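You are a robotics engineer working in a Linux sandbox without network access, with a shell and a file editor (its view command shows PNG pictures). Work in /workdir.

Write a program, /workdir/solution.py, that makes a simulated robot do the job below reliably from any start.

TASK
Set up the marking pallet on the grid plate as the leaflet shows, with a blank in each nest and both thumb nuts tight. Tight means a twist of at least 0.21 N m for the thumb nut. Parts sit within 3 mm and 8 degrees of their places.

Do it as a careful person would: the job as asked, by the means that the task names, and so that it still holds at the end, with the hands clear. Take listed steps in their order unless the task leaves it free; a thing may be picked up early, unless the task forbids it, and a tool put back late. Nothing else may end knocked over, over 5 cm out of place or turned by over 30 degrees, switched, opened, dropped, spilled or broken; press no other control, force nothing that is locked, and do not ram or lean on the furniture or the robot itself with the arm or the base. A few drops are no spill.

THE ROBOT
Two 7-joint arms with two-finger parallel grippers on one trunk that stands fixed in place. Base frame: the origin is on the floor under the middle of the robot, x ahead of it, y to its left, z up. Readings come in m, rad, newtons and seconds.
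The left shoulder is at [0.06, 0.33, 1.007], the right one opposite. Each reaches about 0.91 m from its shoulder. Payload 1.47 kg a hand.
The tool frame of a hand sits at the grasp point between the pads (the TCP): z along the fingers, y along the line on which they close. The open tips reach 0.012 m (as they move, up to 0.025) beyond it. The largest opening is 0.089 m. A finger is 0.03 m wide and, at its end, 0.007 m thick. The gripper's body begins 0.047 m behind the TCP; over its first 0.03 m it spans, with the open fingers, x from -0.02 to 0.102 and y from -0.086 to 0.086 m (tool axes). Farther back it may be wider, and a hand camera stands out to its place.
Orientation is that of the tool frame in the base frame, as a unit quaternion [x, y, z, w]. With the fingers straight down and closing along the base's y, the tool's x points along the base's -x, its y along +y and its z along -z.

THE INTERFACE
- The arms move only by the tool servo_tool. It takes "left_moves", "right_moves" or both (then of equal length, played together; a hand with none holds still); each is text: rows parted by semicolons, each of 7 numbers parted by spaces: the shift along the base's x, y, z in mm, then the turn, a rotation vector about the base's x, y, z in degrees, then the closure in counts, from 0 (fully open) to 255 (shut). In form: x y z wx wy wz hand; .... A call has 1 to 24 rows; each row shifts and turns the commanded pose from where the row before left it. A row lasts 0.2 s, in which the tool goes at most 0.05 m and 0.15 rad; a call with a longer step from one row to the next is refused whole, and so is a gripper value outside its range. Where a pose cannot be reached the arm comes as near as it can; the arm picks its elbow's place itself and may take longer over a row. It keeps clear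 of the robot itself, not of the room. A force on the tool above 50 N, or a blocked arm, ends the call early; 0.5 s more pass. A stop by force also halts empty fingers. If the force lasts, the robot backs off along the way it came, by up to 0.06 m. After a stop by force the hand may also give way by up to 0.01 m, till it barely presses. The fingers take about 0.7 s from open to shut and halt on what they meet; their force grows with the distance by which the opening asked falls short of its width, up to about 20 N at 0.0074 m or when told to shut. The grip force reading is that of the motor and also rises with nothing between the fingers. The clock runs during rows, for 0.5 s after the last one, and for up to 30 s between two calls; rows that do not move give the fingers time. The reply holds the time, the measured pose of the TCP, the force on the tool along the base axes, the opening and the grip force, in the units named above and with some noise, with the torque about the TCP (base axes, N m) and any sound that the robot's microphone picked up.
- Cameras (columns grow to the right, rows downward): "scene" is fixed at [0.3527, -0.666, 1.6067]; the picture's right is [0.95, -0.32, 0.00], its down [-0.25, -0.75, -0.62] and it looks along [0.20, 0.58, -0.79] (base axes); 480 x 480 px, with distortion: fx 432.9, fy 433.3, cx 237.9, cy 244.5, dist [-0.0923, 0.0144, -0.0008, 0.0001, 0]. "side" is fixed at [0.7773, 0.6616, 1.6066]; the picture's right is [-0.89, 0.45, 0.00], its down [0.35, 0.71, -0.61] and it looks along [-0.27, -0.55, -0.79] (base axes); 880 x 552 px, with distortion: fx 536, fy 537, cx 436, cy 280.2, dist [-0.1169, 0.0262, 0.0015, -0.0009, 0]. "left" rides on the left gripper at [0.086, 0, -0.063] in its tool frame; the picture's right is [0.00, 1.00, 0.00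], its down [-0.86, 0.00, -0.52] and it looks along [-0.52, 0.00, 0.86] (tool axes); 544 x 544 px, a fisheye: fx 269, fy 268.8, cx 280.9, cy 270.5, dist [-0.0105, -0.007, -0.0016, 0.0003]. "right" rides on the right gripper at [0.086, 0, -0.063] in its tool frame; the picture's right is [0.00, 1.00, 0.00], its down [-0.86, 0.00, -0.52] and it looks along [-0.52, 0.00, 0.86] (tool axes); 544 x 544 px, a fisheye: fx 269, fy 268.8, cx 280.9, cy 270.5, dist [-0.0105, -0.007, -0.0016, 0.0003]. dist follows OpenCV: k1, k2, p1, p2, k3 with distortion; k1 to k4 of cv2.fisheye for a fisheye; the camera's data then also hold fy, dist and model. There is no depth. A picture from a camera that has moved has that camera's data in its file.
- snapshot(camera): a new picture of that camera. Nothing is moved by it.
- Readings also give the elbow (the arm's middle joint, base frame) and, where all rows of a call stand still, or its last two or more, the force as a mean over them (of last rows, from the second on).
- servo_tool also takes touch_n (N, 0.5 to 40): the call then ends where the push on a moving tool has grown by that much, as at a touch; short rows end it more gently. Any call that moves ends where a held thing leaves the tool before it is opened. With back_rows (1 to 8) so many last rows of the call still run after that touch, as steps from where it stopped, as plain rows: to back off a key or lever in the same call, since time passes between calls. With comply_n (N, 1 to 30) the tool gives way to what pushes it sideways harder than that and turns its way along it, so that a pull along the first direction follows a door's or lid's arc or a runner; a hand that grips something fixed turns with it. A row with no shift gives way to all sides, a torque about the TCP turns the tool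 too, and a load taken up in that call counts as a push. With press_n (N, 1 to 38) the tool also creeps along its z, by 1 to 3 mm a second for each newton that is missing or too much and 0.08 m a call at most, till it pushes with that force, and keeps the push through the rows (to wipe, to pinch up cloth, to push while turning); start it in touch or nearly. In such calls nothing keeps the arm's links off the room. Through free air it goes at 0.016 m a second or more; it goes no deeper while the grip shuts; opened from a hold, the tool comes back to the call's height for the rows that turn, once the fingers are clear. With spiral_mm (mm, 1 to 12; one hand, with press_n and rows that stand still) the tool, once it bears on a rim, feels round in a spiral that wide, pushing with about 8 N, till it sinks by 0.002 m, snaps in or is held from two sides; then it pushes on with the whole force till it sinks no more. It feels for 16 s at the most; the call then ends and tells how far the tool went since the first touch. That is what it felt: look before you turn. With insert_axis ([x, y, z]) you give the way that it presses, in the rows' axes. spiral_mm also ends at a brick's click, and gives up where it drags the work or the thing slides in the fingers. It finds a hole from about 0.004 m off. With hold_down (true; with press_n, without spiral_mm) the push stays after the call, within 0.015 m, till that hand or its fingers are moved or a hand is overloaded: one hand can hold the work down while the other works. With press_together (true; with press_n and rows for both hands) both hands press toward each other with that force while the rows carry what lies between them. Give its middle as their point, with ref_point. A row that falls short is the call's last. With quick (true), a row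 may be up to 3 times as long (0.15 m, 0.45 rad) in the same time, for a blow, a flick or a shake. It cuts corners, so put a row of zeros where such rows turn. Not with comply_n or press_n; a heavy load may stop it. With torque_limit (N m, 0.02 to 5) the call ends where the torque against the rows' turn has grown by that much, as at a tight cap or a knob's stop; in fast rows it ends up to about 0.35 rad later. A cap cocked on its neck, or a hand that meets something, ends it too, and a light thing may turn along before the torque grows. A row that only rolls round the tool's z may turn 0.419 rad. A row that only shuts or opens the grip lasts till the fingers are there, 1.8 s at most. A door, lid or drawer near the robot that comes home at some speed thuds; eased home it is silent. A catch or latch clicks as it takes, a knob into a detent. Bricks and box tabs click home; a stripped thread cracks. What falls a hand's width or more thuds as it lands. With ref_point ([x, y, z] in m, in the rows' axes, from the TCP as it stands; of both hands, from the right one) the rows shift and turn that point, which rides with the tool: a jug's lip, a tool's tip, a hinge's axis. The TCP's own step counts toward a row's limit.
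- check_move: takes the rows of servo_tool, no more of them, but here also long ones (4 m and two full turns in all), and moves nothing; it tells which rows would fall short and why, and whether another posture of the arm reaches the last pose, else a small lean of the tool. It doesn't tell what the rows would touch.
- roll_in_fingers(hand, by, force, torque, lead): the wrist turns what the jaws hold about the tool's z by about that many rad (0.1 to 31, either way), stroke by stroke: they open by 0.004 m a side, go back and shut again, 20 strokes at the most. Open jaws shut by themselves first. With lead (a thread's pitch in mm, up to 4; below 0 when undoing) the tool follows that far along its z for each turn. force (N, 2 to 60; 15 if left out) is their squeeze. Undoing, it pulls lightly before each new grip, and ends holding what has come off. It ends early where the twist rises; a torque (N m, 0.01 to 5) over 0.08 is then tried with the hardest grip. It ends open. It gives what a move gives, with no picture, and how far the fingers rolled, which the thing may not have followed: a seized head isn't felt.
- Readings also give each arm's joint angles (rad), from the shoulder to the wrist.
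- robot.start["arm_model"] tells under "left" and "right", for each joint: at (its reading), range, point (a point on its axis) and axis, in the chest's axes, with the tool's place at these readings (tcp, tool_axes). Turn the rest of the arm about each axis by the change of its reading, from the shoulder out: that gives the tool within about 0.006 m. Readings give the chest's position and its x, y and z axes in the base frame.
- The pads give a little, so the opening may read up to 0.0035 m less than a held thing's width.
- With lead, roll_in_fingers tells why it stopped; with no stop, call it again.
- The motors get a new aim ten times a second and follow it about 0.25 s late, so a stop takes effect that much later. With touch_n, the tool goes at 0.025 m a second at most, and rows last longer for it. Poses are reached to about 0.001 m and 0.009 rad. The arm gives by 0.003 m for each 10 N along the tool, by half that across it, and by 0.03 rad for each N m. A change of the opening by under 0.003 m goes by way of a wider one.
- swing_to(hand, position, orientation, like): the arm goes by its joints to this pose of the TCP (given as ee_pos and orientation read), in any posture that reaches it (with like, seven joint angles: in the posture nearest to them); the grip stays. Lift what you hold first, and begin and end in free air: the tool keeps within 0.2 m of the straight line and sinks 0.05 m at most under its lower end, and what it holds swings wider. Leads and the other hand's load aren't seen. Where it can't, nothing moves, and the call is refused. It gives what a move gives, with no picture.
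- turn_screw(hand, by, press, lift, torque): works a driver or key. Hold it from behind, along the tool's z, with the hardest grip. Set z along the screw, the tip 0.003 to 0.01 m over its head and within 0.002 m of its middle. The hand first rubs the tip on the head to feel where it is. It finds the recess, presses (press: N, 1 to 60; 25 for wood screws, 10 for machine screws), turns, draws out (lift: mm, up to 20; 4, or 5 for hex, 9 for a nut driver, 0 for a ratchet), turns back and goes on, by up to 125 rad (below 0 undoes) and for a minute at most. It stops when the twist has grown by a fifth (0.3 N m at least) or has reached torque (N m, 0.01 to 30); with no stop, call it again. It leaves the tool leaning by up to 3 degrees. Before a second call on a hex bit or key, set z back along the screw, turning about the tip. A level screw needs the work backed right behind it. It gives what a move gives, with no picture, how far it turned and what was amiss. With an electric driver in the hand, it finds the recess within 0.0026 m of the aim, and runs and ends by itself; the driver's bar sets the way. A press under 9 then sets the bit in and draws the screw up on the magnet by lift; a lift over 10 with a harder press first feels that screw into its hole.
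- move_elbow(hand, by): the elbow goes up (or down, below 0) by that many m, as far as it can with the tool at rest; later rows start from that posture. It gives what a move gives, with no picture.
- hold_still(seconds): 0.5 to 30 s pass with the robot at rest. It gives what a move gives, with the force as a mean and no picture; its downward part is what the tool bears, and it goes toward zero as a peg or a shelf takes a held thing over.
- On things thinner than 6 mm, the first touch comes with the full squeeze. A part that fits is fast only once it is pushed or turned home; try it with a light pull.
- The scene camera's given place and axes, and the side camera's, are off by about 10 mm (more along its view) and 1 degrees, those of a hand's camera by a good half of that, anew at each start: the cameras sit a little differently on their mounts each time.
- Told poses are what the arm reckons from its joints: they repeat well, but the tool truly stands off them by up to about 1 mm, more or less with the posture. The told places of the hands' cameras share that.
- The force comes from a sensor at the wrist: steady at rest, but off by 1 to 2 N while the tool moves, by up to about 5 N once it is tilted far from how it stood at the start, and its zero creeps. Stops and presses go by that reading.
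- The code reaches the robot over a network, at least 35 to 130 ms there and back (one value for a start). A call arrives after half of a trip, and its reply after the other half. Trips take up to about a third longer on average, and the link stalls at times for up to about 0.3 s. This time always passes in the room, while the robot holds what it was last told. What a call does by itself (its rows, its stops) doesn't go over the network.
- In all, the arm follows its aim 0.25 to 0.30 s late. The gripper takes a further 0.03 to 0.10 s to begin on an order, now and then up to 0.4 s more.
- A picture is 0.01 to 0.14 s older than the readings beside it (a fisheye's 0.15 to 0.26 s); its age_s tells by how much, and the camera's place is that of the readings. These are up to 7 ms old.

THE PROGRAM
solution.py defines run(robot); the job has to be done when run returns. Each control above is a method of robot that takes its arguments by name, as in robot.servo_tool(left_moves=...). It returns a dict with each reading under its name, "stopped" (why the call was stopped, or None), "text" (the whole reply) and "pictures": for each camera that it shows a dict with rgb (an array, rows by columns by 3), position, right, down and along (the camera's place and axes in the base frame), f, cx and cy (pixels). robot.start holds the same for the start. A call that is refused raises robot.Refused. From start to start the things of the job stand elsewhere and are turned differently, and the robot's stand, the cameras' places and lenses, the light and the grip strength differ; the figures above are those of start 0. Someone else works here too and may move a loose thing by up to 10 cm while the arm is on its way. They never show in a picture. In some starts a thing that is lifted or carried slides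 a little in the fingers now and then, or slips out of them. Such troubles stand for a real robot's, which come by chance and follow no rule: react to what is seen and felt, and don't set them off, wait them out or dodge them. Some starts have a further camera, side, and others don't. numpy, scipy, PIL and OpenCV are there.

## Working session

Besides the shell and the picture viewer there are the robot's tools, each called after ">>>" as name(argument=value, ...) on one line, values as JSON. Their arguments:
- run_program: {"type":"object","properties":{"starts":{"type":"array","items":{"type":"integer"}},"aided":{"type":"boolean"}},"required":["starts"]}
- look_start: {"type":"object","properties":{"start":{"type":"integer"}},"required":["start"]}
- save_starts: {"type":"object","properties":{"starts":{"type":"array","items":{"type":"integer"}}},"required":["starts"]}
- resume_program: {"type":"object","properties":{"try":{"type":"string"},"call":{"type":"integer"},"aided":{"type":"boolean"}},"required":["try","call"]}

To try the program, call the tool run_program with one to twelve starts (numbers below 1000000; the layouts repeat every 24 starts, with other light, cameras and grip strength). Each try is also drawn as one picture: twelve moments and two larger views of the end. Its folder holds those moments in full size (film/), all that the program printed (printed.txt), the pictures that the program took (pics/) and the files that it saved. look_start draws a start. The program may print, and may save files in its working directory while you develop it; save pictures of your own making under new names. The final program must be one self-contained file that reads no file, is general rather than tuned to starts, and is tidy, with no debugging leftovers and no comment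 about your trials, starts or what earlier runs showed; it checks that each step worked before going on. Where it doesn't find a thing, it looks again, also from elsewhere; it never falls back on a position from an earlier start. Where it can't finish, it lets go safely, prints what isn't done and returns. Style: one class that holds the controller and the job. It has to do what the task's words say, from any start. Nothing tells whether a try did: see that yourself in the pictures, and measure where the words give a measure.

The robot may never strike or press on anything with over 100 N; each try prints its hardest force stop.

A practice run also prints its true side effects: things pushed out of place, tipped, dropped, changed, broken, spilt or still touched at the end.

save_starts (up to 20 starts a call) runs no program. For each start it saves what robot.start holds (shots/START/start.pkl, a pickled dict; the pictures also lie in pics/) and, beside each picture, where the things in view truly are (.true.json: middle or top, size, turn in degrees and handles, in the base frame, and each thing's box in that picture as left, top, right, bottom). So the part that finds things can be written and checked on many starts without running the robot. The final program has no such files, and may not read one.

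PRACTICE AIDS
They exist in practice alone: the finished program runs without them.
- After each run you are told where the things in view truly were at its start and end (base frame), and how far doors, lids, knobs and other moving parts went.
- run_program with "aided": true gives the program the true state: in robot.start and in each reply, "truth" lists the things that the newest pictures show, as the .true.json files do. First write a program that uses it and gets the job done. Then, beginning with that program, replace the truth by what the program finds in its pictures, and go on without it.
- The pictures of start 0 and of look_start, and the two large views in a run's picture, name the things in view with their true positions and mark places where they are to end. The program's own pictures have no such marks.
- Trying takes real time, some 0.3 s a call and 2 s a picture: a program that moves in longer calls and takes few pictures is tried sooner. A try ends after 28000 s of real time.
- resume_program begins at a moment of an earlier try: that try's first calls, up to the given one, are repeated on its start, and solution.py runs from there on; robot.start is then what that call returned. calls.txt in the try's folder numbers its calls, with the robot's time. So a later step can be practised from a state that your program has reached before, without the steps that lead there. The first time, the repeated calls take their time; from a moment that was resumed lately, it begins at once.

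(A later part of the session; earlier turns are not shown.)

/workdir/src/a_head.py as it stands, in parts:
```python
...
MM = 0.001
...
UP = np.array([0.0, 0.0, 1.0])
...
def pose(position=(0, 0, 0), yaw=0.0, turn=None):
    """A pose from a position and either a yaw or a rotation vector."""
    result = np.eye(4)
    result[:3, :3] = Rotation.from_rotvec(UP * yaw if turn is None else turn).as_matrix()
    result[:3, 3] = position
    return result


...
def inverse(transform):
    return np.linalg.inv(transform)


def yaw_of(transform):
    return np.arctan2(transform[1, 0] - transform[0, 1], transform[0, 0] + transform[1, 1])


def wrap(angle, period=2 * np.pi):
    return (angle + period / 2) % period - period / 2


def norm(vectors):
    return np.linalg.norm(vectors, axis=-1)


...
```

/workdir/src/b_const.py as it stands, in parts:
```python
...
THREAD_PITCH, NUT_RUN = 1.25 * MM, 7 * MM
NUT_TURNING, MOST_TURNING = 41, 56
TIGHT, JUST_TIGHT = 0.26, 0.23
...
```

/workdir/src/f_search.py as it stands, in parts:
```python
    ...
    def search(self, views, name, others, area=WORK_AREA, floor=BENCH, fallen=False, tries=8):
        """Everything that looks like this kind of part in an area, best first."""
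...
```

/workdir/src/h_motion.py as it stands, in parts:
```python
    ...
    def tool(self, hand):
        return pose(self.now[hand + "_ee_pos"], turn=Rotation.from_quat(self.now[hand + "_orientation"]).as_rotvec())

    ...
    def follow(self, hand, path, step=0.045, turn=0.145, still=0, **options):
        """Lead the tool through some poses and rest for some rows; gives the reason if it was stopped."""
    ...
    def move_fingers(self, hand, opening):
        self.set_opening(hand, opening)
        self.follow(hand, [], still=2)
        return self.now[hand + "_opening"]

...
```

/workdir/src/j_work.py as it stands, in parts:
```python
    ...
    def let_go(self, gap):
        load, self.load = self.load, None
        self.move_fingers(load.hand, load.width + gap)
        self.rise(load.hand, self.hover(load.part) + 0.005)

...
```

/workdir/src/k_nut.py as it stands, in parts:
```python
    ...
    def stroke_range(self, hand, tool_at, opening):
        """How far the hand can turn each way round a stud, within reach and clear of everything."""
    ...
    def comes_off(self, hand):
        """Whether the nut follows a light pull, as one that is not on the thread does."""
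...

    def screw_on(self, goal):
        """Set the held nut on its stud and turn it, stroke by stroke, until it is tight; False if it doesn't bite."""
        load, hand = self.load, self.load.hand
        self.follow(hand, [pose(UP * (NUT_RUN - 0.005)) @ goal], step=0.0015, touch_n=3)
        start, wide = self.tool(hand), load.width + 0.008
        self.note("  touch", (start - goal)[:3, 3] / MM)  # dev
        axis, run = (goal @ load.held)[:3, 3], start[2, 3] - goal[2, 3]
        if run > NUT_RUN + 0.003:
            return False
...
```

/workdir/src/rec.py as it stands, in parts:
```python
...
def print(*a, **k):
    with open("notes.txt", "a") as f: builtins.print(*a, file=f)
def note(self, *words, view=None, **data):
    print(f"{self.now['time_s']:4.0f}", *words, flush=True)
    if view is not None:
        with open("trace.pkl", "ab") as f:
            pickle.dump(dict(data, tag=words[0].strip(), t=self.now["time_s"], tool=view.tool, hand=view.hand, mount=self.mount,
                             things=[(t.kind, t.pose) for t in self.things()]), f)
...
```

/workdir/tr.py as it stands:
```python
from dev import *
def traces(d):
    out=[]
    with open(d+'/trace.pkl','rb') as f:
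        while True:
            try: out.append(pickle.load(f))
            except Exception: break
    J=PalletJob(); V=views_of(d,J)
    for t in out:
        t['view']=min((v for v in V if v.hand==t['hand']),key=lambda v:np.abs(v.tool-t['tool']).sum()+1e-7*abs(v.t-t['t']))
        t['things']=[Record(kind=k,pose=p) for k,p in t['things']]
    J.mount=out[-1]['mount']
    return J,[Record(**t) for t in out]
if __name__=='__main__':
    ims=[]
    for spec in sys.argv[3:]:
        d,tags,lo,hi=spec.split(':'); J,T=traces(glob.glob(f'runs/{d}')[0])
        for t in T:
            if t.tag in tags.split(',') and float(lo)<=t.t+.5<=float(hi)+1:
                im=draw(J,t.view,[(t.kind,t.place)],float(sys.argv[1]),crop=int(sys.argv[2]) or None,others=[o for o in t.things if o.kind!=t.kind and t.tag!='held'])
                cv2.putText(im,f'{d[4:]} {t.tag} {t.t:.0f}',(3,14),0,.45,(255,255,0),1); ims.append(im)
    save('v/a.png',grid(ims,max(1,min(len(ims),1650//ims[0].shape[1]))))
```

```bash
cd /workdir && for s in 4 18 23 14; do echo "== $s"; sed -n '/PUT nut/,$p' runs/017_start$s/notes.txt | grep -E "PUT|touch|range|stroke|pull|held" | cut -c1-110 | awk 'NR<=5 || NR>8' | head -38; done
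```

```text
== 4
 555 PUT nut tilt/twist [0.  1.7] gap 0.007 joints [-0.   0.5  0.   1.6 -0.   1.   0. ]
 555   held [ -0.2  -0.1 -30.5   0. ] doubt [ 0.3  0.1 11.9  0. ] support 0.68 90 merit 0.65
 559   touch [-0.5  0.1  5.2]
 559   range -2.2 2.1 rolling True
 562   stroke 2.2 [-0.7 -0.1  4.7] F [-4.7  1.7  2.5] M 0.03 o 0.0275  
 595   stroke 11.0 [-0.7  0.9  1.9] F [0.3 1.5 0.1] M -0.01 o 0.0275 FIRM 
 605   stroke 12.2 [-0.3  0.3  2.2] F [ 1.1 -0.1 -2.6] M 0.04 o 0.0275  careful
 614   stroke 16.5 [-0.6 -0.1  1.6] F [-0.4  0.   2.6] M 0.01 o 0.0272  
 624   stroke 20.8 [-0.9 -0.3  0.9] F [0.9 3.2 1.4] M 0.03 o 0.0275  
 634   stroke 25.1 [-0.4  0.1 -0.4] F [-0.3 -0.6 -0.1] M 0.01 o 0.028  
 644   stroke 29.4 [-0.4  0.1 -0.1] F [-0.1 -0.3 -0.2] M -0.01 o 0.028  
 653   stroke 33.7 [-0.7 -0.1 -0.3] F [ 0.3  1.3 -0.2] M -0.02 o 0.0275  
 664   stroke 38.0 [-0.9 -0.1 -0.7] F [-3.2  0.7  0.3] M 0.39 o 0.0272  
 673   stroke 42.3 [-0.6 -0.1  0. ] F [-2.4  0.9  0. ] M 0.11 o 0.0275  
 683   stroke 43.5 [-0.9 -0.  -0.6] F [-2.9  0.9  0.2] M 0.16 o 0.0275  careful
 694   stroke 44.7 [0.3 1.5 0. ] F [-2.6  1.8 -0.1] M 0.15 o 0.0275  careful
 704   stroke 45.9 [-0.7  0.2 -0.3] F [-4.8  2.   2.1] M 0.17 o 0.0275  careful
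 715   stroke 47.1 [-0.7  0.3 -0.3] F [-4.8  1.3  0.1] M 0.18 o 0.0275  careful
 726   stroke 48.3 [-0.4  0.4 -0.1] F [-3.7  0.9  0.8] M 0.2 o 0.0275  careful
 739   stroke 49.5 [-0.5  0.3 -0.7] F [-2.6  0.9  0.1] M 0.2 o 0.0275  careful
 752   stroke 50.7 [-0.7  0.4 -0.2] F [-3.2  1.3  0. ] M 0.2 o 0.0275  careful
 763   stroke 51.9 [-0.2  0.8 -0.2] F [-3.6  1.3  0.4] M 0.21 o 0.0275  careful
 774   stroke 53.1 [-0.4  0.6 -0.7] F [-4.1  1.7  1. ] M 0.22 o 0.0275  careful
 785   stroke 54.3 [-0.8  0.3 -0.5] F [-3.3  1.3  0.8] M 0.2 o 0.028  careful
 798   stroke 55.5 [-0.4  0.5 -0.6] F [-3.7  1.   0.4] M 0.24 o 0.028  careful
 809   stroke 56.7 [-0.2  0.8 -0.3] F [-0.3  0.8 -0.2] M 0.23 o 0.028  careful
== 18
 793 PUT nut tilt/twist [0.  2.9] gap 0.007 joints [ 0.   0.7  0.1  1.4 -0.1  1.1  0.1]
 793   held [ -0.3   0.2 -22.1   0. ] doubt [ 0.3  0.1 10.9  0. ] support 0.7 97 merit 0.65
 797   touch [-0.3  0.2  6.6]
 797   range -2.2 2.1 rolling True
 800   stroke 2.2 [0.3 0.6 6.4] F [-2.8  1.4  1.8] M -0.02 o 0.0277  
 834   stroke 15.1 [-0.1  0.3  3.8] F [0.6 1.2 3.5] M -0.02 o 0.0271  
 843   stroke 19.4 [0.1 0.5 3.3] F [-1.4 -0.6  3.3] M 0.0 o 0.0271  
 854   stroke 23.7 [-0.2  0.2  1.1] F [ 0.1 -0.5 -0.2] M -0.05 o 0.0277  
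 863   stroke 28.0 [0.2 0.6 1.2] F [0.1 0.2 1.7] M -0.01 o 0.0281  
 872   stroke 32.3 [ 0.1  0.6 -0. ] F [0.  0.7 1.1] M -0.05 o 0.0277  
 883   stroke 36.6 [0.  0.2 0.1] F [ 0.5 -0.1  0.2] M -0.06 o 0.0271  
 892   stroke 40.9 [0.2 1.  0.9] F [ 1.5 -0.7  1.1] M 0.16 o 0.0277  
 902   stroke 45.2 [-0.1  0.1  0.3] F [-0.4 -0.3  0. ] M 0.3 o 0.0277  
 912   stroke 46.4 [ 0.   0.5 -0.1] F [ 0.2 -0.4  0.3] M 0.3 o 0.0277  careful
 922   stroke 47.6 [-0.7 -0.2  0.1] F [-0.6 -0.2 -0.3] M 0.28 o 0.0277  careful
 932   stroke 48.8 [-0.2  0.1 -0. ] F [-1.2  0.2  0.2] M 0.31 o 0.0277  careful
 943   stroke 50.0 [-0.1  0.4 -0.2] F [-0.3 -0.1 -0.3] M 0.32 o 0.0277  careful
 953   stroke 51.2 [-0.5  0.1 -0. ] F [ 0.5 -0.4  0. ] M 0.33 o 0.0277  careful
 964   stroke 52.4 [0.  0.4 0.3] F [ 0.3 -0.5 -0.1] M 0.33 o 0.0277  careful
 974   stroke 53.6 [ 0.   0.5 -0.3] F [ 1.1 -0.1 -0.3] M 0.34 o 0.0271  careful
 984   stroke 54.7 [-0.6  0.2  0.1] F [-0.5  0.  -0.6] M 0.39 o 0.0271  careful
 994   stroke 55.9 [ 0.2  0.8 -0.5] F [-1.   1.2  0.1] M 0.31 o 0.0271  careful
1005   stroke 57.1 [-0.1  1.  -0.4] F [-0.3  0.2 -0.3] M 0.31 o 0.0271  careful
== 23
 606 PUT nut tilt/twist [ 0. -1.] gap 0.007 joints [-0.1  0.7  0.4  1.4 -0.3  1.1  0.1]
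 606   held [ -0.4  -0.1 -28.1   0. ] doubt [ 0.3  0.1 11.2  0. ] support 0.68 96 merit 0.64
 609   touch [-0.2 -0.   6. ]
 609   range -2.1 2.1 rolling True
 612   stroke 2.1 [1.  0.4 5.9] F [ 1.  -0.7  3.2] M 0.0 o 0.0279  
 644   stroke 7.7 [ 0.4 -0.2  4.3] F [-0.8  1.7  0.6] M 0.02 o 0.0273  careful
 649   stroke 8.4 [ 0.  -0.2  4.1] F [ 0.8 -1.1  0.9] M 0.0 o 0.0275 FIRM 
 657   stroke 9.0 [-0.1 -0.6  4.1] F [ 0.9 -0.7  1.1] M -0.02 o 0.0279 FIRM careful
== 14
 676 PUT nut tilt/twist [0.  6.3] gap 0.007 joints [-0.2  0.5  0.3  1.7 -0.2  1.   0.2]
 676   held [-0.4 -0.1 -1.3  0. ] doubt [ 0.1  0.1 11.5  0. ] support 0.7 106 merit 0.68
 680   touch [-0.5  0.2  6.4]
 680   range -2.2 2.0 rolling False
 686   stroke 2.2 [18.1  9.7  5.9] F [-1.4  2.5 -0.5] M -0.01 o 0.028  
 754   stroke 14.8 [18.2 10.6  1.8] F [-1.2  3.2 -0.8] M -0.03 o 0.028  
 773   stroke 19.0 [17.9 10.2  1.9] F [-2.5  1.1 -0.8] M -0.02 o 0.028  
 794   stroke 23.2 [17.9 10.1  0.3] F [-2.7  1.5 -0.8] M -0.03 o 0.028  
 814   stroke 27.4 [17.2  9.5  0.4] F [-3.3  1.6 -0.7] M -0.04 o 0.0276  
 834   stroke 31.6 [17.7 10.2 -0.2] F [-2.9  1.6 -0.9] M -0.02 o 0.0276  
 853   stroke 35.8 [17.6 10.  -1. ] F [-2.3  1.8 -1. ] M -0.02 o 0.0276  
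 870   stroke 38.4 [1.1 6.9 0.1] F [-1.4 -0.1 -0.9] M -0.22 o 0.0272 FIRM 
 878   stroke 38.5 [ 0.6 -5.1  0.1] F [-0.3  1.2 -0.3] M -0.18 o 0.0268 FIRM careful
 918 PUT nut tilt/twist [ 0.  -0.1] gap 0.007 joints [ 0.6  0.8 -0.2  1.1  0.1  1.2 -0.1]
 918   held [ 0.   0.4 21.   0. ] doubt [ 0.3  0.1 16.6  0. ] support 0.57 109 merit 0.59
 922   touch [-0.5 -0.4  6.8]
 922   range -2.1 2.1 rolling False
 927   stroke 2.1 [ 6.4 11.7  6.3] F [-3.  -0.5 -0.5] M 0.0 o 0.028  
 947   stroke 6.3 [ 6.7 11.5  5.1] F [ 0.2 -0.2 -0.4] M 0.02 o 0.028  
 951   pull 7.0 [-0.3  0.7  2.3]
 972   stroke 10.5 [ 6.7 11.2  7. ] F [-0.7 -2.   3.4] M 0.03 o 0.0276  
 992   stroke 14.7 [ 6.6 11.1  3.4] F [-2.6 -2.8 -0.4] M 0.02 o 0.0276  
1012   stroke 18.9 [ 6.7 10.5  2.8] F [-1.5 -3.7  0.5] M 0.03 o 0.0276  
1032   stroke 23.1 [ 6.5 11.2  1.5] F [ 0.  -0.3 -1.9] M 0.0 o 0.0276  
1053   stroke 27.3 [ 6.7 11.4  0.3] F [-0.7 -3.3 -0.3] M 0.03 o 0.0276  
1073   stroke 31.5 [ 6.9 10.7 -0.2] F [-3.4 -2.3 -0.6] M -0.01 o 0.0276  
1094   stroke 35.7 [ 6.5 11.5 -0. ] F [ 0.1 -2.8  0.8] M 0.04 o 0.0276  
1111   stroke 38.4 [-0.7  4.  -0.5] F [-1.3 -1.3 -0.2] M -0.1 o 0.0272 FIRM 
1122   stroke 39.6 [-0.9  3.8 -0.3] F [-0.4 -1.   0.1] M 0.31 o 0.0272  careful
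1137   stroke 42.3 [-1.1  3.9 -0.2] F [-0.7 -1.6 -0.1] M -0.09 o 0.0272 FIRM 
1148   stroke 43.5 [-1.   3.8 -0.1] F [-0.3  1.  -0.4] M 0.41 o 0.0272  careful
1159   stroke 44.7 [-0.4  4.2 -0.5] F [ 0.3 -2.6 -0.1] M 0.33 o 0.0272  careful
1170   stroke 45.9 [-0.8  4.   0.1] F [-0.3 -0.7 -0.1] M 0.3 o 0.0272  careful
1182   stroke 47.0 [-0.7  3.9  0.1] F [-0.4 -0.5 -0.2] M 0.29 o 0.0272  careful
1193   stroke 48.2 [-0.3  4.   0.1] F [-0.3 -2.6  0.1] M 0.3 o 0.0272  careful
1205   stroke 49.4 [-1.   4.1 -0.1] F [ 0.8 -2.8 -0.1] M 0.21 o 0.0272  careful
1217   stroke 50.6 [-0.8  4.  -0.2] F [ 0.7 -2.7 -0.2] M 0.24 o 0.0268  careful
1228   stroke 51.8 [-1.1  4.  -0.4] F [-0.8  0.8  0. ] M 0.28 o 0.0272  careful
```

```bash
cd /workdir && python - <<'E'
p='/workdir/src/k_nut.py'; s=open(p).read()
a=s.index('    def screw_on')
s=s[:a]+'''    def twist(self, hand, axis):
        """The torque on the tool about an upright axis."""
        lever = self.tool(hand)[:3, 3] - axis
        return self.now[hand + "_wrist_torque"][2] + np.cross(lever, self.now[hand + "_wrist_force"])[2]

    def screw_on(self, goal):
        """Set the held nut on its stud and turn it, stroke by stroke, until it is tight; False if it doesn't bite."""
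        load, hand = self.load, self.load.hand
        self.follow(hand, [pose(UP * (NUT_RUN - 0.005)) @ goal], step=0.0015, touch_n=3)
        axis, run = (goal @ load.held)[:3, 3], self.tool(hand)[2, 3] - goal[2, 3]
        self.note("  touch", (self.tool(hand) - goal)[:3, 3] / MM)  # dev
        if run > NUT_RUN + 0.003:
            return False
        rolling = goal[2, 2] < -0.999 and norm((axis - goal[:3, 3])[:2]) < 2 * MM
        pace, wide = 0.4 if rolling else 0.14, load.width + 0.008
        turned, bites, zero, twist, near_peak = 0.0, False, self.twist(hand, axis), 0.0, 0.0

        def tool_at(angle, gain=0.0):
            height = max(run - 0.5 * MM - (turned + gain) * THREAD_PITCH / (2 * np.pi), 0.0)
            return pose(axis + UP * height, angle) @ pose(-axis) @ goal

        def angle_now():
            return (low + high) / 2 + wrap(yaw_of(self.tool(hand) @ inverse(goal)) - (low + high) / 2)

        def turn(last, step, start=None):
            angles = np.linspace(angle_now(), last, int(abs(last - angle_now()) / step) + 2)
            path = [tool_at(angle, max(angles[0] - angle, 0.0)) for angle in angles]
            self.follow(hand, path[start is not None:], turn=pace + 0.005, start=start)

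        low, high = self.stroke_range(hand, tool_at, wide)
        self.note("  range", round(low, 1), round(high, 1), "rolling", rolling)  # dev
        while turned < MOST_TURNING and high - low > 0.3:
            first, twists = angle_now(), []
            if abs(twist) > SNUG or turned > NUT_TURNING:
                while len(twists) < 20 and angle_now() > low and (len(twists) < 8 or max(twists) > SNUG):
                    turn(angle_now() - 0.06, 0.07, tool_at(angle_now()))
                    twists.append(self.twist(hand, axis) - zero)
                    if twists[-1] > np.clip(0.93 * near_peak or TIGHT, JUST_TIGHT, TIGHT) and turned > 0.6 * NUT_TURNING:
                        self.note("  TIGHT", round(turned, 1), np.round(twists, 2).tolist())  # dev
                        return True
                near_peak = max(twists, default=0.0) if max(twists, default=0.0) > SNUG else 0.0
            if not near_peak:
                turn(low, 0.75 * pace)
            turned, twist = turned + first - angle_now(), max(abs(self.twist(hand, axis) - zero), near_peak)
            self.note("  stroke", round(turned, 1), (self.tool(hand) - goal)[:3, 3] / MM, "F", np.array(self.now[hand + "_wrist_force"]), "M", round(twist, 2), "zero", round(zero, 2), "o", self.now[hand + "_opening"], np.round(twists, 2).tolist())  # dev
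            if turned > 5 and not bites:
                bites = not self.comes_off(hand)
                if not bites:
                    return False
            self.move_fingers(hand, wide)
            turn(high, pace)
            zero = self.twist(hand, axis)
            self.move_fingers(hand, 0.0)
        load.part.pose = goal @ load.held
        self.let_go(0.008)
        raise LookupError("a thumb nut did not come down tight")
'''
open(p,'w').write(s)
E
for s in 2 16 21 18; do echo "== $s"; grep -n -E "see |candidate|pin |pin:|held|down" runs/017_start$s/notes.txt | grep -v "seat pin" | cut -c1-135 | head -18; done
```

```text
== 2
12:  80 pin [0.47, 0.46, 0.45, 0.45, 0.45, 0.36, 0.24]
14:  80 PICK pin right tilt/twist [20.   6.3] cost 3.4 gap 0.016  at [762.3 -22.5 740. ]
15: 107   see pin [ 0.7 -0.5] 0.0 merit 0.34
17: 118 PUT pin tilt/twist [20.   3.6] gap 0.007 joints [ 0.9  0.9 -0.3  1.3  0.4  0.7 -0.3]
18: 118   held [ -0.1   0.5 -21.9   0. ] doubt [ 0.8  0.2 15.3  0. ] support 0.87 23 merit 0.2
24: 126 PICK pin left tilt/twist [ 0.  -5.7] cost 1.5 gap 0.016  at [565.7 -84.2 740. ]
25: 139   see pin [-0.9 -0.8] 0.0 merit 0.37
27: 148 PUT pin tilt/twist [0.  0.7] gap 0.007 joints [ 0.   0.7  0.3  1.4 -0.2  1.   0.1]
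28: 148   held [-0.5 -0.5 -1.5  0. ] doubt [ 0.6  0.2 16.6  0. ] support 0.79 26 merit 0.21
34: 157 PICK pin right tilt/twist [  0.  -76.4] cost 1.9 gap 0.016  at [ 684.9 -152.4  740. ]
35: 167   see pin [ 0.1 -0.6] 0.0 merit 0.22
36:pin: it is not where it was.
37: 182   candidate [ 684.4 -152.6  755. ] up 1.0 0.36 0.36
38: 182 PICK pin right tilt/twist [  0.  -76.4] cost 1.9 gap 0.016  at [ 684.4 -152.4  740. ]
39: 186   see pin [-0.2 -0.6] 0.0 merit 0.18
40:pin: it is not where it was.
41: 201   candidate [580.6 -11.  765. ] up 0.0 0.33 0.3
58:    tools = [end.poses @ inverse(grips.held)[:, None] for end in ends]
== 16
12:  82 pin [0.48, 0.46, 0.46, 0.43, 0.42, 0.4, 0.2]
14:  82 PICK pin left tilt/twist [ 0.  -5.6] cost 1.5 gap 0.016  at [447.2 154.1 740. ]
15: 114   see pin [ 0.9 -0.2] 0.0 merit 0.28
17: 123 PUT pin tilt/twist [0.  2.2] gap 0.007 joints [-2.1 -0.8  2.2  1.6  0.7  1.1 -0.4]
18: 123   held [-0.9  0.5  6.6  0. ] doubt [ 0.4  0.1 13.4  0. ] support 0.93 28 merit 0.26
24: 132 PICK pin left tilt/twist [28.   6.4] cost 4.1 gap 0.016  at [ 701.6 -142.   740. ]
25: 136   see pin [ 0.8 -1.1] 0.0 merit 0.18
26:pin: it is not where it was.
27: 160   candidate [ 701.5 -141.9  755. ] up 1.0 0.39 0.38
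28: 160 PICK pin right tilt/twist [28.  -1.3] cost 4.0 gap 0.016  at [ 702.8 -141.5  740. ]
29: 163   see pin [-0.2 -0.6] 0.0 merit 0.21
30:pin: it is not where it was.
31: 178   candidate [ 701.6 -142.2  755. ] up 1.0 0.4 0.41
32: 178 PICK pin right tilt/twist [28.  -1.3] cost 4.0 gap 0.016  at [ 701.8 -142.3  740. ]
33: 182   see pin [1.1 0.6] 0.0 merit 0.22
34:pin: it is not where it was.
35: 197   candidate [ 701.6 -142.   755. ] up 1.0 0.44 0.44
36: 197 PICK pin right tilt/twist [28.  -1.3] cost 4.0 gap 0.016  at [ 701.8 -142.1  740. ]
== 21
12:  82 pin [0.48, 0.47, 0.46, 0.44, 0.36, 0.33, 0.23]
14:  82 PICK pin right tilt/twist [0.  1.8] cost 1.5 gap 0.016  at [509.8 -88.5 740. ]
15: 110   see pin [ 0.2 -0.3] 0.0 merit 0.47
17: 119 PUT pin tilt/twist [0. 5.] gap 0.007 joints [ 0.2  1.   0.9  1.2 -0.8  1.3  0.2]
18: 119   held [ 2.5 -0.6 18.4  0. ] doubt [ 1.   0.1 26.   0. ] support 0.6 33 merit 0.35
20:pin: it has to be gripped anew.
21: 125   down [489.5 129.5 740. ] [-0.2  0.1  4.7]
22: 128 PICK pin right tilt/twist [ 0. -2.] cost 1.5 gap 0.016  at [489.5 129.5 740. ]
23: 130   see pin [-0.5  0.7] 0.0 merit 0.47
25: 139 PUT pin tilt/twist [0. 5.] gap 0.007 joints [ 0.2  1.   0.8  1.2 -0.7  1.2  0.2]
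26: 139   held [-0.5  0.2 -6.   0. ] doubt [ 0.4  0.2 12.4  0. ] support 0.93 23 merit 0.31
32: 147 PICK pin left tilt/twist [ 10.  -19.3] cost 2.4 gap 0.016  at [ 606.2 -139.3  740. ]
33: 161   see pin [ 1.7 -1. ] 0.0 merit 0.21
34:pin: it is not where it was.
35: 176   candidate [611.9 -50.4 765. ] up 0.0 0.39 0.34
52:    tools = [end.poses @ inverse(grips.held)[:, None] for end in ends]
54:AttributeError: 'types.SimpleNamespace' object has no attribute 'held'
== 18
12:  83 pin [0.52, 0.5, 0.49, 0.45, 0.44, 0.42, 0.32]
14:  83 PICK pin left tilt/twist [0.  1.8] cost 1.5 gap 0.016  at [559.4  20.2 740. ]
15: 118   see pin [ 0.4 -0.3] 0.0 merit 0.41
17: 127 PUT pin tilt/twist [ 0. -7.] gap 0.007 joints [-0.2  0.6  0.5  1.6 -0.4  1.   0.1]
18: 127   held [-1.3  0.5  0.   0. ] doubt [ 0.4  0.1 12.7  0. ] support 0.9 27 merit 0.23
24: 136 PICK pin left tilt/twist [20.  -4.6] cost 3.4 gap 0.016  at [ 644.7 -168.2  740. ]
25: 141   see pin [ 0.5 -0. ] 0.0 merit 0.2
26:pin: it is not where it was.
27: 155   candidate [ 643.9 -169.5  755. ] up 1.0 0.36 0.39
28: 155 PICK pin left tilt/twist [20.  -4.5] cost 3.4 gap 0.016  at [ 643.9 -169.3  740. ]
29: 157   see pin [ 0.5 -0.4] 0.0 merit 0.11
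30:pin: it is not where it was.
31: 171   candidate [ 644.1 -169.2  755. ] up 1.0 0.42 0.39
32: 171 PICK pin left tilt/twist [20.  -4.5] cost 3.4 gap 0.016  at [ 644.2 -169.4  740. ]
33: 174   see pin [0.9 1.7] 0.0 merit 0.23
34:pin: it is not where it was.
35: 188   candidate [ 643.9 -169.1  755. ] up 1.0 0.41 0.43
36: 188 PICK pin left tilt/twist [20.  -4.5] cost 3.4 gap 0.016  at [ 643.8 -169.2  740. ]
```

```bash
cd /workdir && python tr.py 3 270 017_start2:see,candidate:167:201 017_start16:see:136:182 017_start21:see,candidate,held:119:176 017_start18:see:141:174
```

```text
(no output)
```

View /workdir/v/a.png

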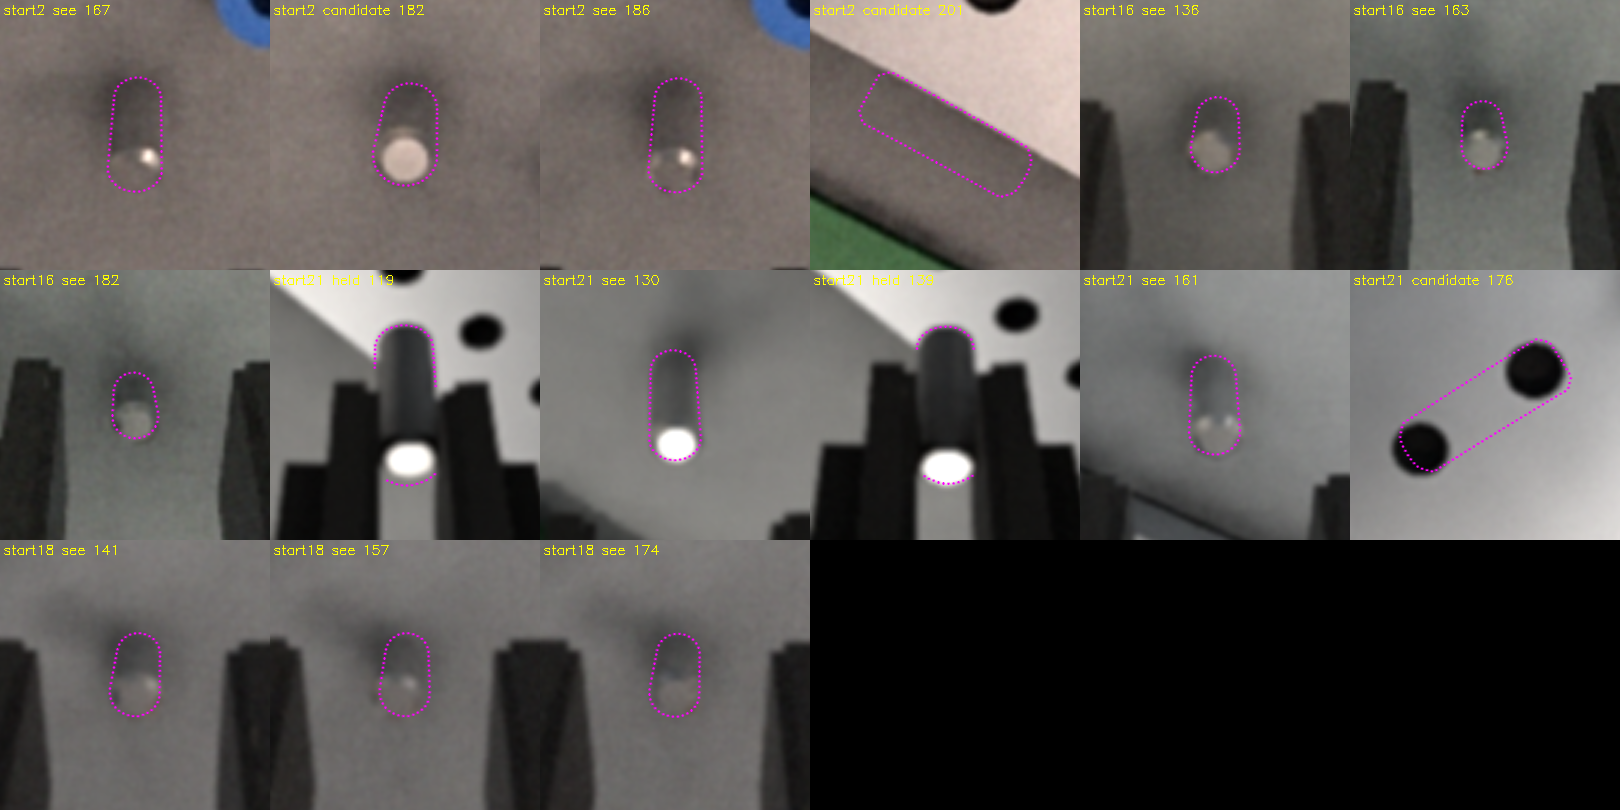

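```bash
cd /workdir && cat > st.py <<'E'
import re,sys,glob,numpy as np
num=lambda s:[float(x) for x in re.findall(r'-?\d+\.?\d*(?:e[-+]?\d+)?',s)]
def events(d):
    out=[];cur=None
    for l in open(d+'/notes.txt'):
        w=l.split()
        if len(w)<2: continue
        if w[1]=='PICK': cur=dict(d=d.split('start')[-1],kind=re.search(r'PICK (.*?) (left|right)',l)[1],hand=re.search(r'(left|right)',l)[1][0],t=w[0],tilt=num(l.split('twist')[1])[0],press=[],msg='',spiral=[]); out.append(cur)
        elif cur is None: continue
        elif w[1]=='see': cur['see']=num(l.split('[',1)[1])
        elif w[1]=='shut': cur['shut']=num(l)[1:]
        elif w[1]=='held': cur.setdefault('held',[]).append(num(l.split('[',1)[1]))
        elif w[1]=='press': cur['press'].append(num(l)[1:])
        elif w[1]=='spiral': cur['spiral'].append(l.strip()[:200])
        elif w[1]=='seat': cur['seat']=num(l.split('[',1)[1])
        elif w[1]=='down': cur['down']=num(l)[-1]
        elif not w[0].isdigit(): cur['msg']+=l.strip().split(': ')[-1][3:18]+'|'
    return out
if __name__=='__main__':
    E=[e for d in sorted(glob.glob('runs/'+sys.argv[1])) for e in events(d)]
    for e in E:
        if re.search(sys.argv[2],e['kind']) and 'held' in e and eval(sys.argv[3] if len(sys.argv)>3 else '1'):
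            h=e['held'][0]
            print(e['d'],e['t'],e['kind'][:9],e['hand'],int(e['tilt']),'see',e['see'][-1],'held',h[0],h[1],int(h[2]),h[-3],'| pr',[(p[0],*p[1:4]) for p in e['press'][:1]+e['press'][1:][-1:]],len(e['spiral']) or '',e.get('down',''),e['msg'])
E
python st.py '017*' '.' "abs(e['held'][0][0])>1.4 or abs(e['held'][0][2])>60 or e['spiral'] or e['msg'] or any(abs(p[3])>1.4 for p in e['press'])" | cut -c1-170; python - <<'E'
from st import *
E=[e for d in glob.glob('runs/017*') for e in events(d)]
for k in sorted({e['kind'] for e in E}):
    H=np.array([e['held'][0] for e in E if e['kind']==k and 'held' in e]); P=np.array([e['press'][-1] for e in E if e['kind']==k and e['press']])
    print(k,len(H),'x',np.percentile(H[:,0],[10,50,90]).round(1),'pitch',np.percentile(H[:,2],[10,50,90]).round(),'sup',np.percentile(H[:,-3],[0,50]).round(2),'z',np.percentile(P[:,3],[10,50,90]).round(1) if len(P) else '', 'seat',np.percentile([e['seat'][-1] for e in E if e['kind']==k and 'seat' in e]or[0],[0,10,50]).round(2))
E
```

```text
12 179 pin r 20 see 0.42 held -0.1 0.2 -30 0.96 | pr [(13.1, 2.7, 1.5, 12.7), (2.5, 1.1, 8.6, -0.2)] 2  did not go in.|is not seen in |
14 78 pin l 0 see 0.41 held -1.6 0.2 13 0.98 | pr [(-0.4, 1.3, -0.5, -0.7)]   
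14 130 pin l 10 see 0.34 held -0.4 -0.4 -36 0.79 | pr [(13.6, 2.1, -0.5, 13.1), (10.7, -0.9, -2.5, 10.7)] 1 -2.8 did not go in.|has to be gripp|
14 198 pin l 0 see 0.39 held -1.9 0.1 0 0.86 | pr [(14.7, 2.0, -0.6, 13.9), (11.7, -0.3, 0.1, 11.7)] 1 -2.2 did not go in.|has to be gripp|
14 353 pin l 20 see 0.39 held 0.9 -0.0 -14 0.75 | pr [(0.1, 1.2, -0.4, -0.3)]   is not seen in |
14 385 spacer l 0 see 0.78 held 0.2 0.3 -5 0.78 | pr [(31.5, -0.1, 0.2, 14.5), (-0.3, 0.1, 0.2, -0.4)]   
14 470 target r 0 see 0.76 held 0.2 0.5 -9 0.79 | pr [(12.4, 0.3, 0.3, 4.8), (4.8, 0.3, 0.3, 0.9)]   
14 640 mask l 0 see 0.49 held -0.4 0.2 9 0.61 | pr [(1.6, -0.2, -0.8, 1.6)]   
14 907 nut r 0 see 0.59 held 0.0 0.4 21 0.57 | pr []   humb nut did no|| 1288.4|
17 161 pin r 10 see 0.32 held -1.8 0.1 -1 0.96 | pr [(-0.5, 1.1, 1.3, -0.5)]   
17 486 oblong bl l 0 see 0.84 held -2.9 -0.2 98 0.89 | pr []  0.2 has to be gripp|
17 511 oblong bl l 0 see 0.84 held -3.0 -0.4 111 0.87 | pr []  0.2 has to be gripp|
17 535 oblong bl l 0 see 0.82 held -3.8 0.5 113 0.89 | pr []  0.0 has to be gripp|
17 559 oblong bl l 0 see 0.81 held -3.2 -0.2 99 0.89 | pr []  0.2 has to be gripp|
17 584 oblong bl l 0 see 0.82 held -3.1 0.6 118 0.86 | pr []  0.2 has to be gripp|
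17 607 oblong bl l 0 see 0.81 held 2.1 -0.4 -18 0.73 | pr []  -0.2 has to be gripp|
17 631 oblong bl l 0 see 0.8 held -2.2 -0.2 71 0.72 | pr []  0.1 has to be gripp| many attempts |ong blank, hexa| 658.9|
18 673 oblong bl l 0 see 0.8 held -1.4 -0.1 72 0.77 | pr [(1.1, 0.5, -0.1, 0.9)]   
18 772 nut l 0 see 0.69 held -0.3 0.2 -22 0.7 | pr []   humb nut did no|, nut| 1016.3|
20 235 spacer r 10 see 0.76 held 0.2 0.4 -8 0.91 | pr [(40.0, 0.1, -0.3, 23.3), (-0.2, 0.3, -0.3, -0.4)]   
21 82 pin r 0 see 0.47 held 2.5 -0.6 18 0.6 | pr []  4.7 has to be gripp|
23 178 pin r 28 see 0.26 held -2.8 0.2 -2 0.95 | pr []  -0.2 has to be gripp|
23 330 target l 35 see 0.76 held 1.5 -0.1 -42 0.84 | pr [(-0.1, -0.3, -0.1, -0.2)]   
23 586 nut l 0 see 0.67 held -0.4 -0.1 -28 0.68 | pr []   humb nut did no|, nut| 664.3|
4 154 pin l 0 see 0.34 held -1.5 0.4 0 0.95 | pr [(-0.2, 1.7, -0.6, -0.5)]   
4 314 target l 0 see 0.74 held -0.2 0.0 -9 0.76 | pr [(12.4, 0.2, -0.7, 10.0), (10.0, 0.4, -0.3, 0.7)]   
4 540 nut l 0 see 0.66 held -0.2 -0.1 -30 0.68 | pr []   humb nut did no|, nut| 819.8|
6 291 target r 20 see 0.72 held 0.3 0.4 -8 0.83 | pr [(14.8, 1.5, 1.1, 5.9), (3.3, 1.8, 0.9, 3.2)] 2 0.2 did not go in.|did not go in.|
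6 361 target l 0 see 0.74 held 0.5 0.1 -20 0.77 | pr [(1.7, 1.0, 0.1, 1.7)]   
6 522 hexagon n l 0 see 0.65 held 1.0 0.4 -70 0.64 | pr [(4.5, 0.8, -1.4, 0.9)]   
6 618 mask l 0 see 0.71 held -0.2 0.2 7 0.6 | pr [(1.9, -0.4, -0.6, 1.9)]   
6 664 nut r 0 see 0.49 held 1.5 0.2 -60 0.78 | pr []   slipped out of | arm fell short|was not found.|, nut| 968.5|
hexagon blank 5 x [-0.6  0.   0.6] pitch [-16.   2.  18.] sup [0.75 0.85] z [-0.1  0.4  0.5] seat [0.05 0.33 0.64]
hexagon nest 7 x [-0.1  0.   0.6] pitch [-36.  -8.   9.] sup [0.64 0.79] z [0.  0.2 0.9] seat [0.49 0.64 0.76]
mask 5 x [-0.5 -0.2  0.2] pitch [ 6.  8. 10.] sup [0.58 0.61] z [-0.7 -0.3  1.8] seat [0.63 0.63 0.66]
nut 6 x [-0.4 -0.2  0.8] pitch [-45. -25.  10.] sup [0.57 0.69] z  seat [-0.03 -0.03 -0.03]
oblong blank 13 x [-3.2 -1.4  0.4] pitch [ -4.  72. 113.] sup [0.55 0.83] z [-0.4 -0.2  0.6] seat [0.7  0.7  0.74]
oblong nest 7 x [-0.5 -0.1  0.2] pitch [-9. -0.  6.] sup [0.8  0.82] z [-0.2  0.   0.6] seat [0.48 0.48 0.53]
pin 60 x [-1.3 -0.6  0.4] pitch [-18.  -2.   8.] sup [0.6  0.92] z [-0.7 -0.3  0.2] seat [0.16 0.34 0.4 ]
round blank 7 x [-0.8 -0.2  0.1] pitch [-18.  -8.  15.] sup [0.89 0.97] z [-0.3  0.1  0.2] seat [0.64 0.64 0.65]
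round nest 7 x [-0.1  0.2  0.7] pitch [-8. -5. -1.] sup [0.78 0.8 ] z [-0.7 -0.3  0. ] seat [0.75 0.76 0.77]
spacer 14 x [-0.3 -0.   0.6] pitch [-12.  -5.   4.] sup [0.78 0.92] z [-0.5 -0.2  0.2] seat [0.62 0.68 0.7 ]
target 15 x [-0.2  0.2  0.5] pitch [-20. -13.  -7.] sup [0.75 0.8 ] z [0.7 1.  1.5] seat [0.74 0.75 0.77]
```

```bash
cd /workdir && python tr.py 2.5 270 017_start17:held:490:530 017_start17:held:615:625 017_start23:held,see:178:200 017_start6:held,see:291:330 017_start6:held,see:664:720 017_start14:held,see:130:160 017_start14:seat:353:390; grep -A14 "179 PICK" runs/017_start12/notes.txt | cut -c1-230;  grep -A16 "130 PICK" runs/017_start14/notes.txt | cut -c1-230
```

```text
 179 PICK pin right tilt/twist [20. -1.] cost 3.0 gap 0.016  at [ 754.7 -131.1  740. ]
 189   see pin [1.  0.2] 0.0 merit 0.42
 195   shut 9.9 miss [-0.6  0.   1.1] grip 25.0
 200 PUT pin tilt/twist [20.  -4.4] gap 0.007 joints [ 0.9  0.9 -0.4  1.2  0.4  0.7 -0.1]
 200   held [ -0.1   0.2 -30.1   0. ] doubt [ 0.6  0.2 12.6  0. ] support 0.96 18 merit 0.18
 200   plate [-1.   0.4  0.2 -7.9] support 0.57 761
 205   press 13.1 [ 2.7  1.5 12.7] F [ 0.8 -0.2  8.3]
 222   spiral [3.8 1.7 7.7] chest axes: [[1.0, 0.0, 0.0001], [0.0, 1.0, 0.0], [-0.0001, 0.0, 1.0]] None
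 223   press 7.7 [3.6 1.3 7.8] F [2.8 2.1 9.1]
pin: it did not go in.
 226 PUT pin tilt/twist [20.  -4.9] gap 0.007 joints [ 0.9  0.9 -0.4  1.2  0.4  0.7 -0.1]
 226   held [-1.1 -0.3 -8.9  0. ] doubt [ 0.9  0.5 26.3  0. ] support 0.35 20 merit 0.1
 226   plate [-0.3 -0.1  0.2  0.5] support 0.56 763
 232   press 8.7 [1.6 0.8 8.1] F [-0.6 -1.   8.3]
 245   spiral [-1.   7.6  2.5] stopped in row 4 (right hand): it sank and bears again, or is held from two sides; the commanded pose is now the measured one stopped in row 4 (right hand): it sank and bears again, or is held from t
 130 PICK pin left tilt/twist [10.   5.8] cost 2.9 gap 0.016  at [ 657.8 -101.5  740. ]
 134   see pin [ 0.7 -0.8] 0.0 merit 0.34
 139   shut 10.0 miss [ 0.3 -0.2  0.8] grip 27.5
 144 PUT pin tilt/twist [10.  -4.5] gap 0.007 joints [-0.4  0.7  0.7  1.6 -0.6  0.8  0.2]
 144   held [ -0.4  -0.4 -36.7   0. ] doubt [ 0.7  0.2 14.9  0. ] support 0.79 20 merit 0.17
 144   plate [-1.6  0.3 -0.  -1.9] support 0.71 894
 148   press 13.6 [ 2.1 -0.5 13.1] F [-0.3  0.2  9. ]
 165   spiral [-0.5 -2.4 10.7] chest axes: [[1.0, 0.0, 0.0001], [0.0, 1.0, 0.0], [-0.0001, 0.0, 1.0]] None
 167   press 10.7 [-0.9 -2.5 10.7] F [ 2.   0.7 10.7]
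pin: it did not go in.
 170 PUT pin tilt/twist [10.  -4.6] gap 0.007 joints [-0.3  0.7  0.6  1.6 -0.5  0.8  0.2]
 170   held [ -3.5  -0.1 -20.2   0. ] doubt [ 0.7  0.3 27.8  0. ] support 0.45 20 merit 0.14
 170   plate [ 0.2 -0.  -0.1  0.3] support 0.7 898
pin: it has to be gripped anew.
 177   down [517.5 -10.5 740. ] [ 0.1 -0.3 -2.8]
 180 PICK pin left tilt/twist [0.  6.6] cost 1.5 gap 0.016  at [517.5 -10.5 740. ]
 183   see pin [ 2.3 -0.5] 0.0 merit 0.25
```

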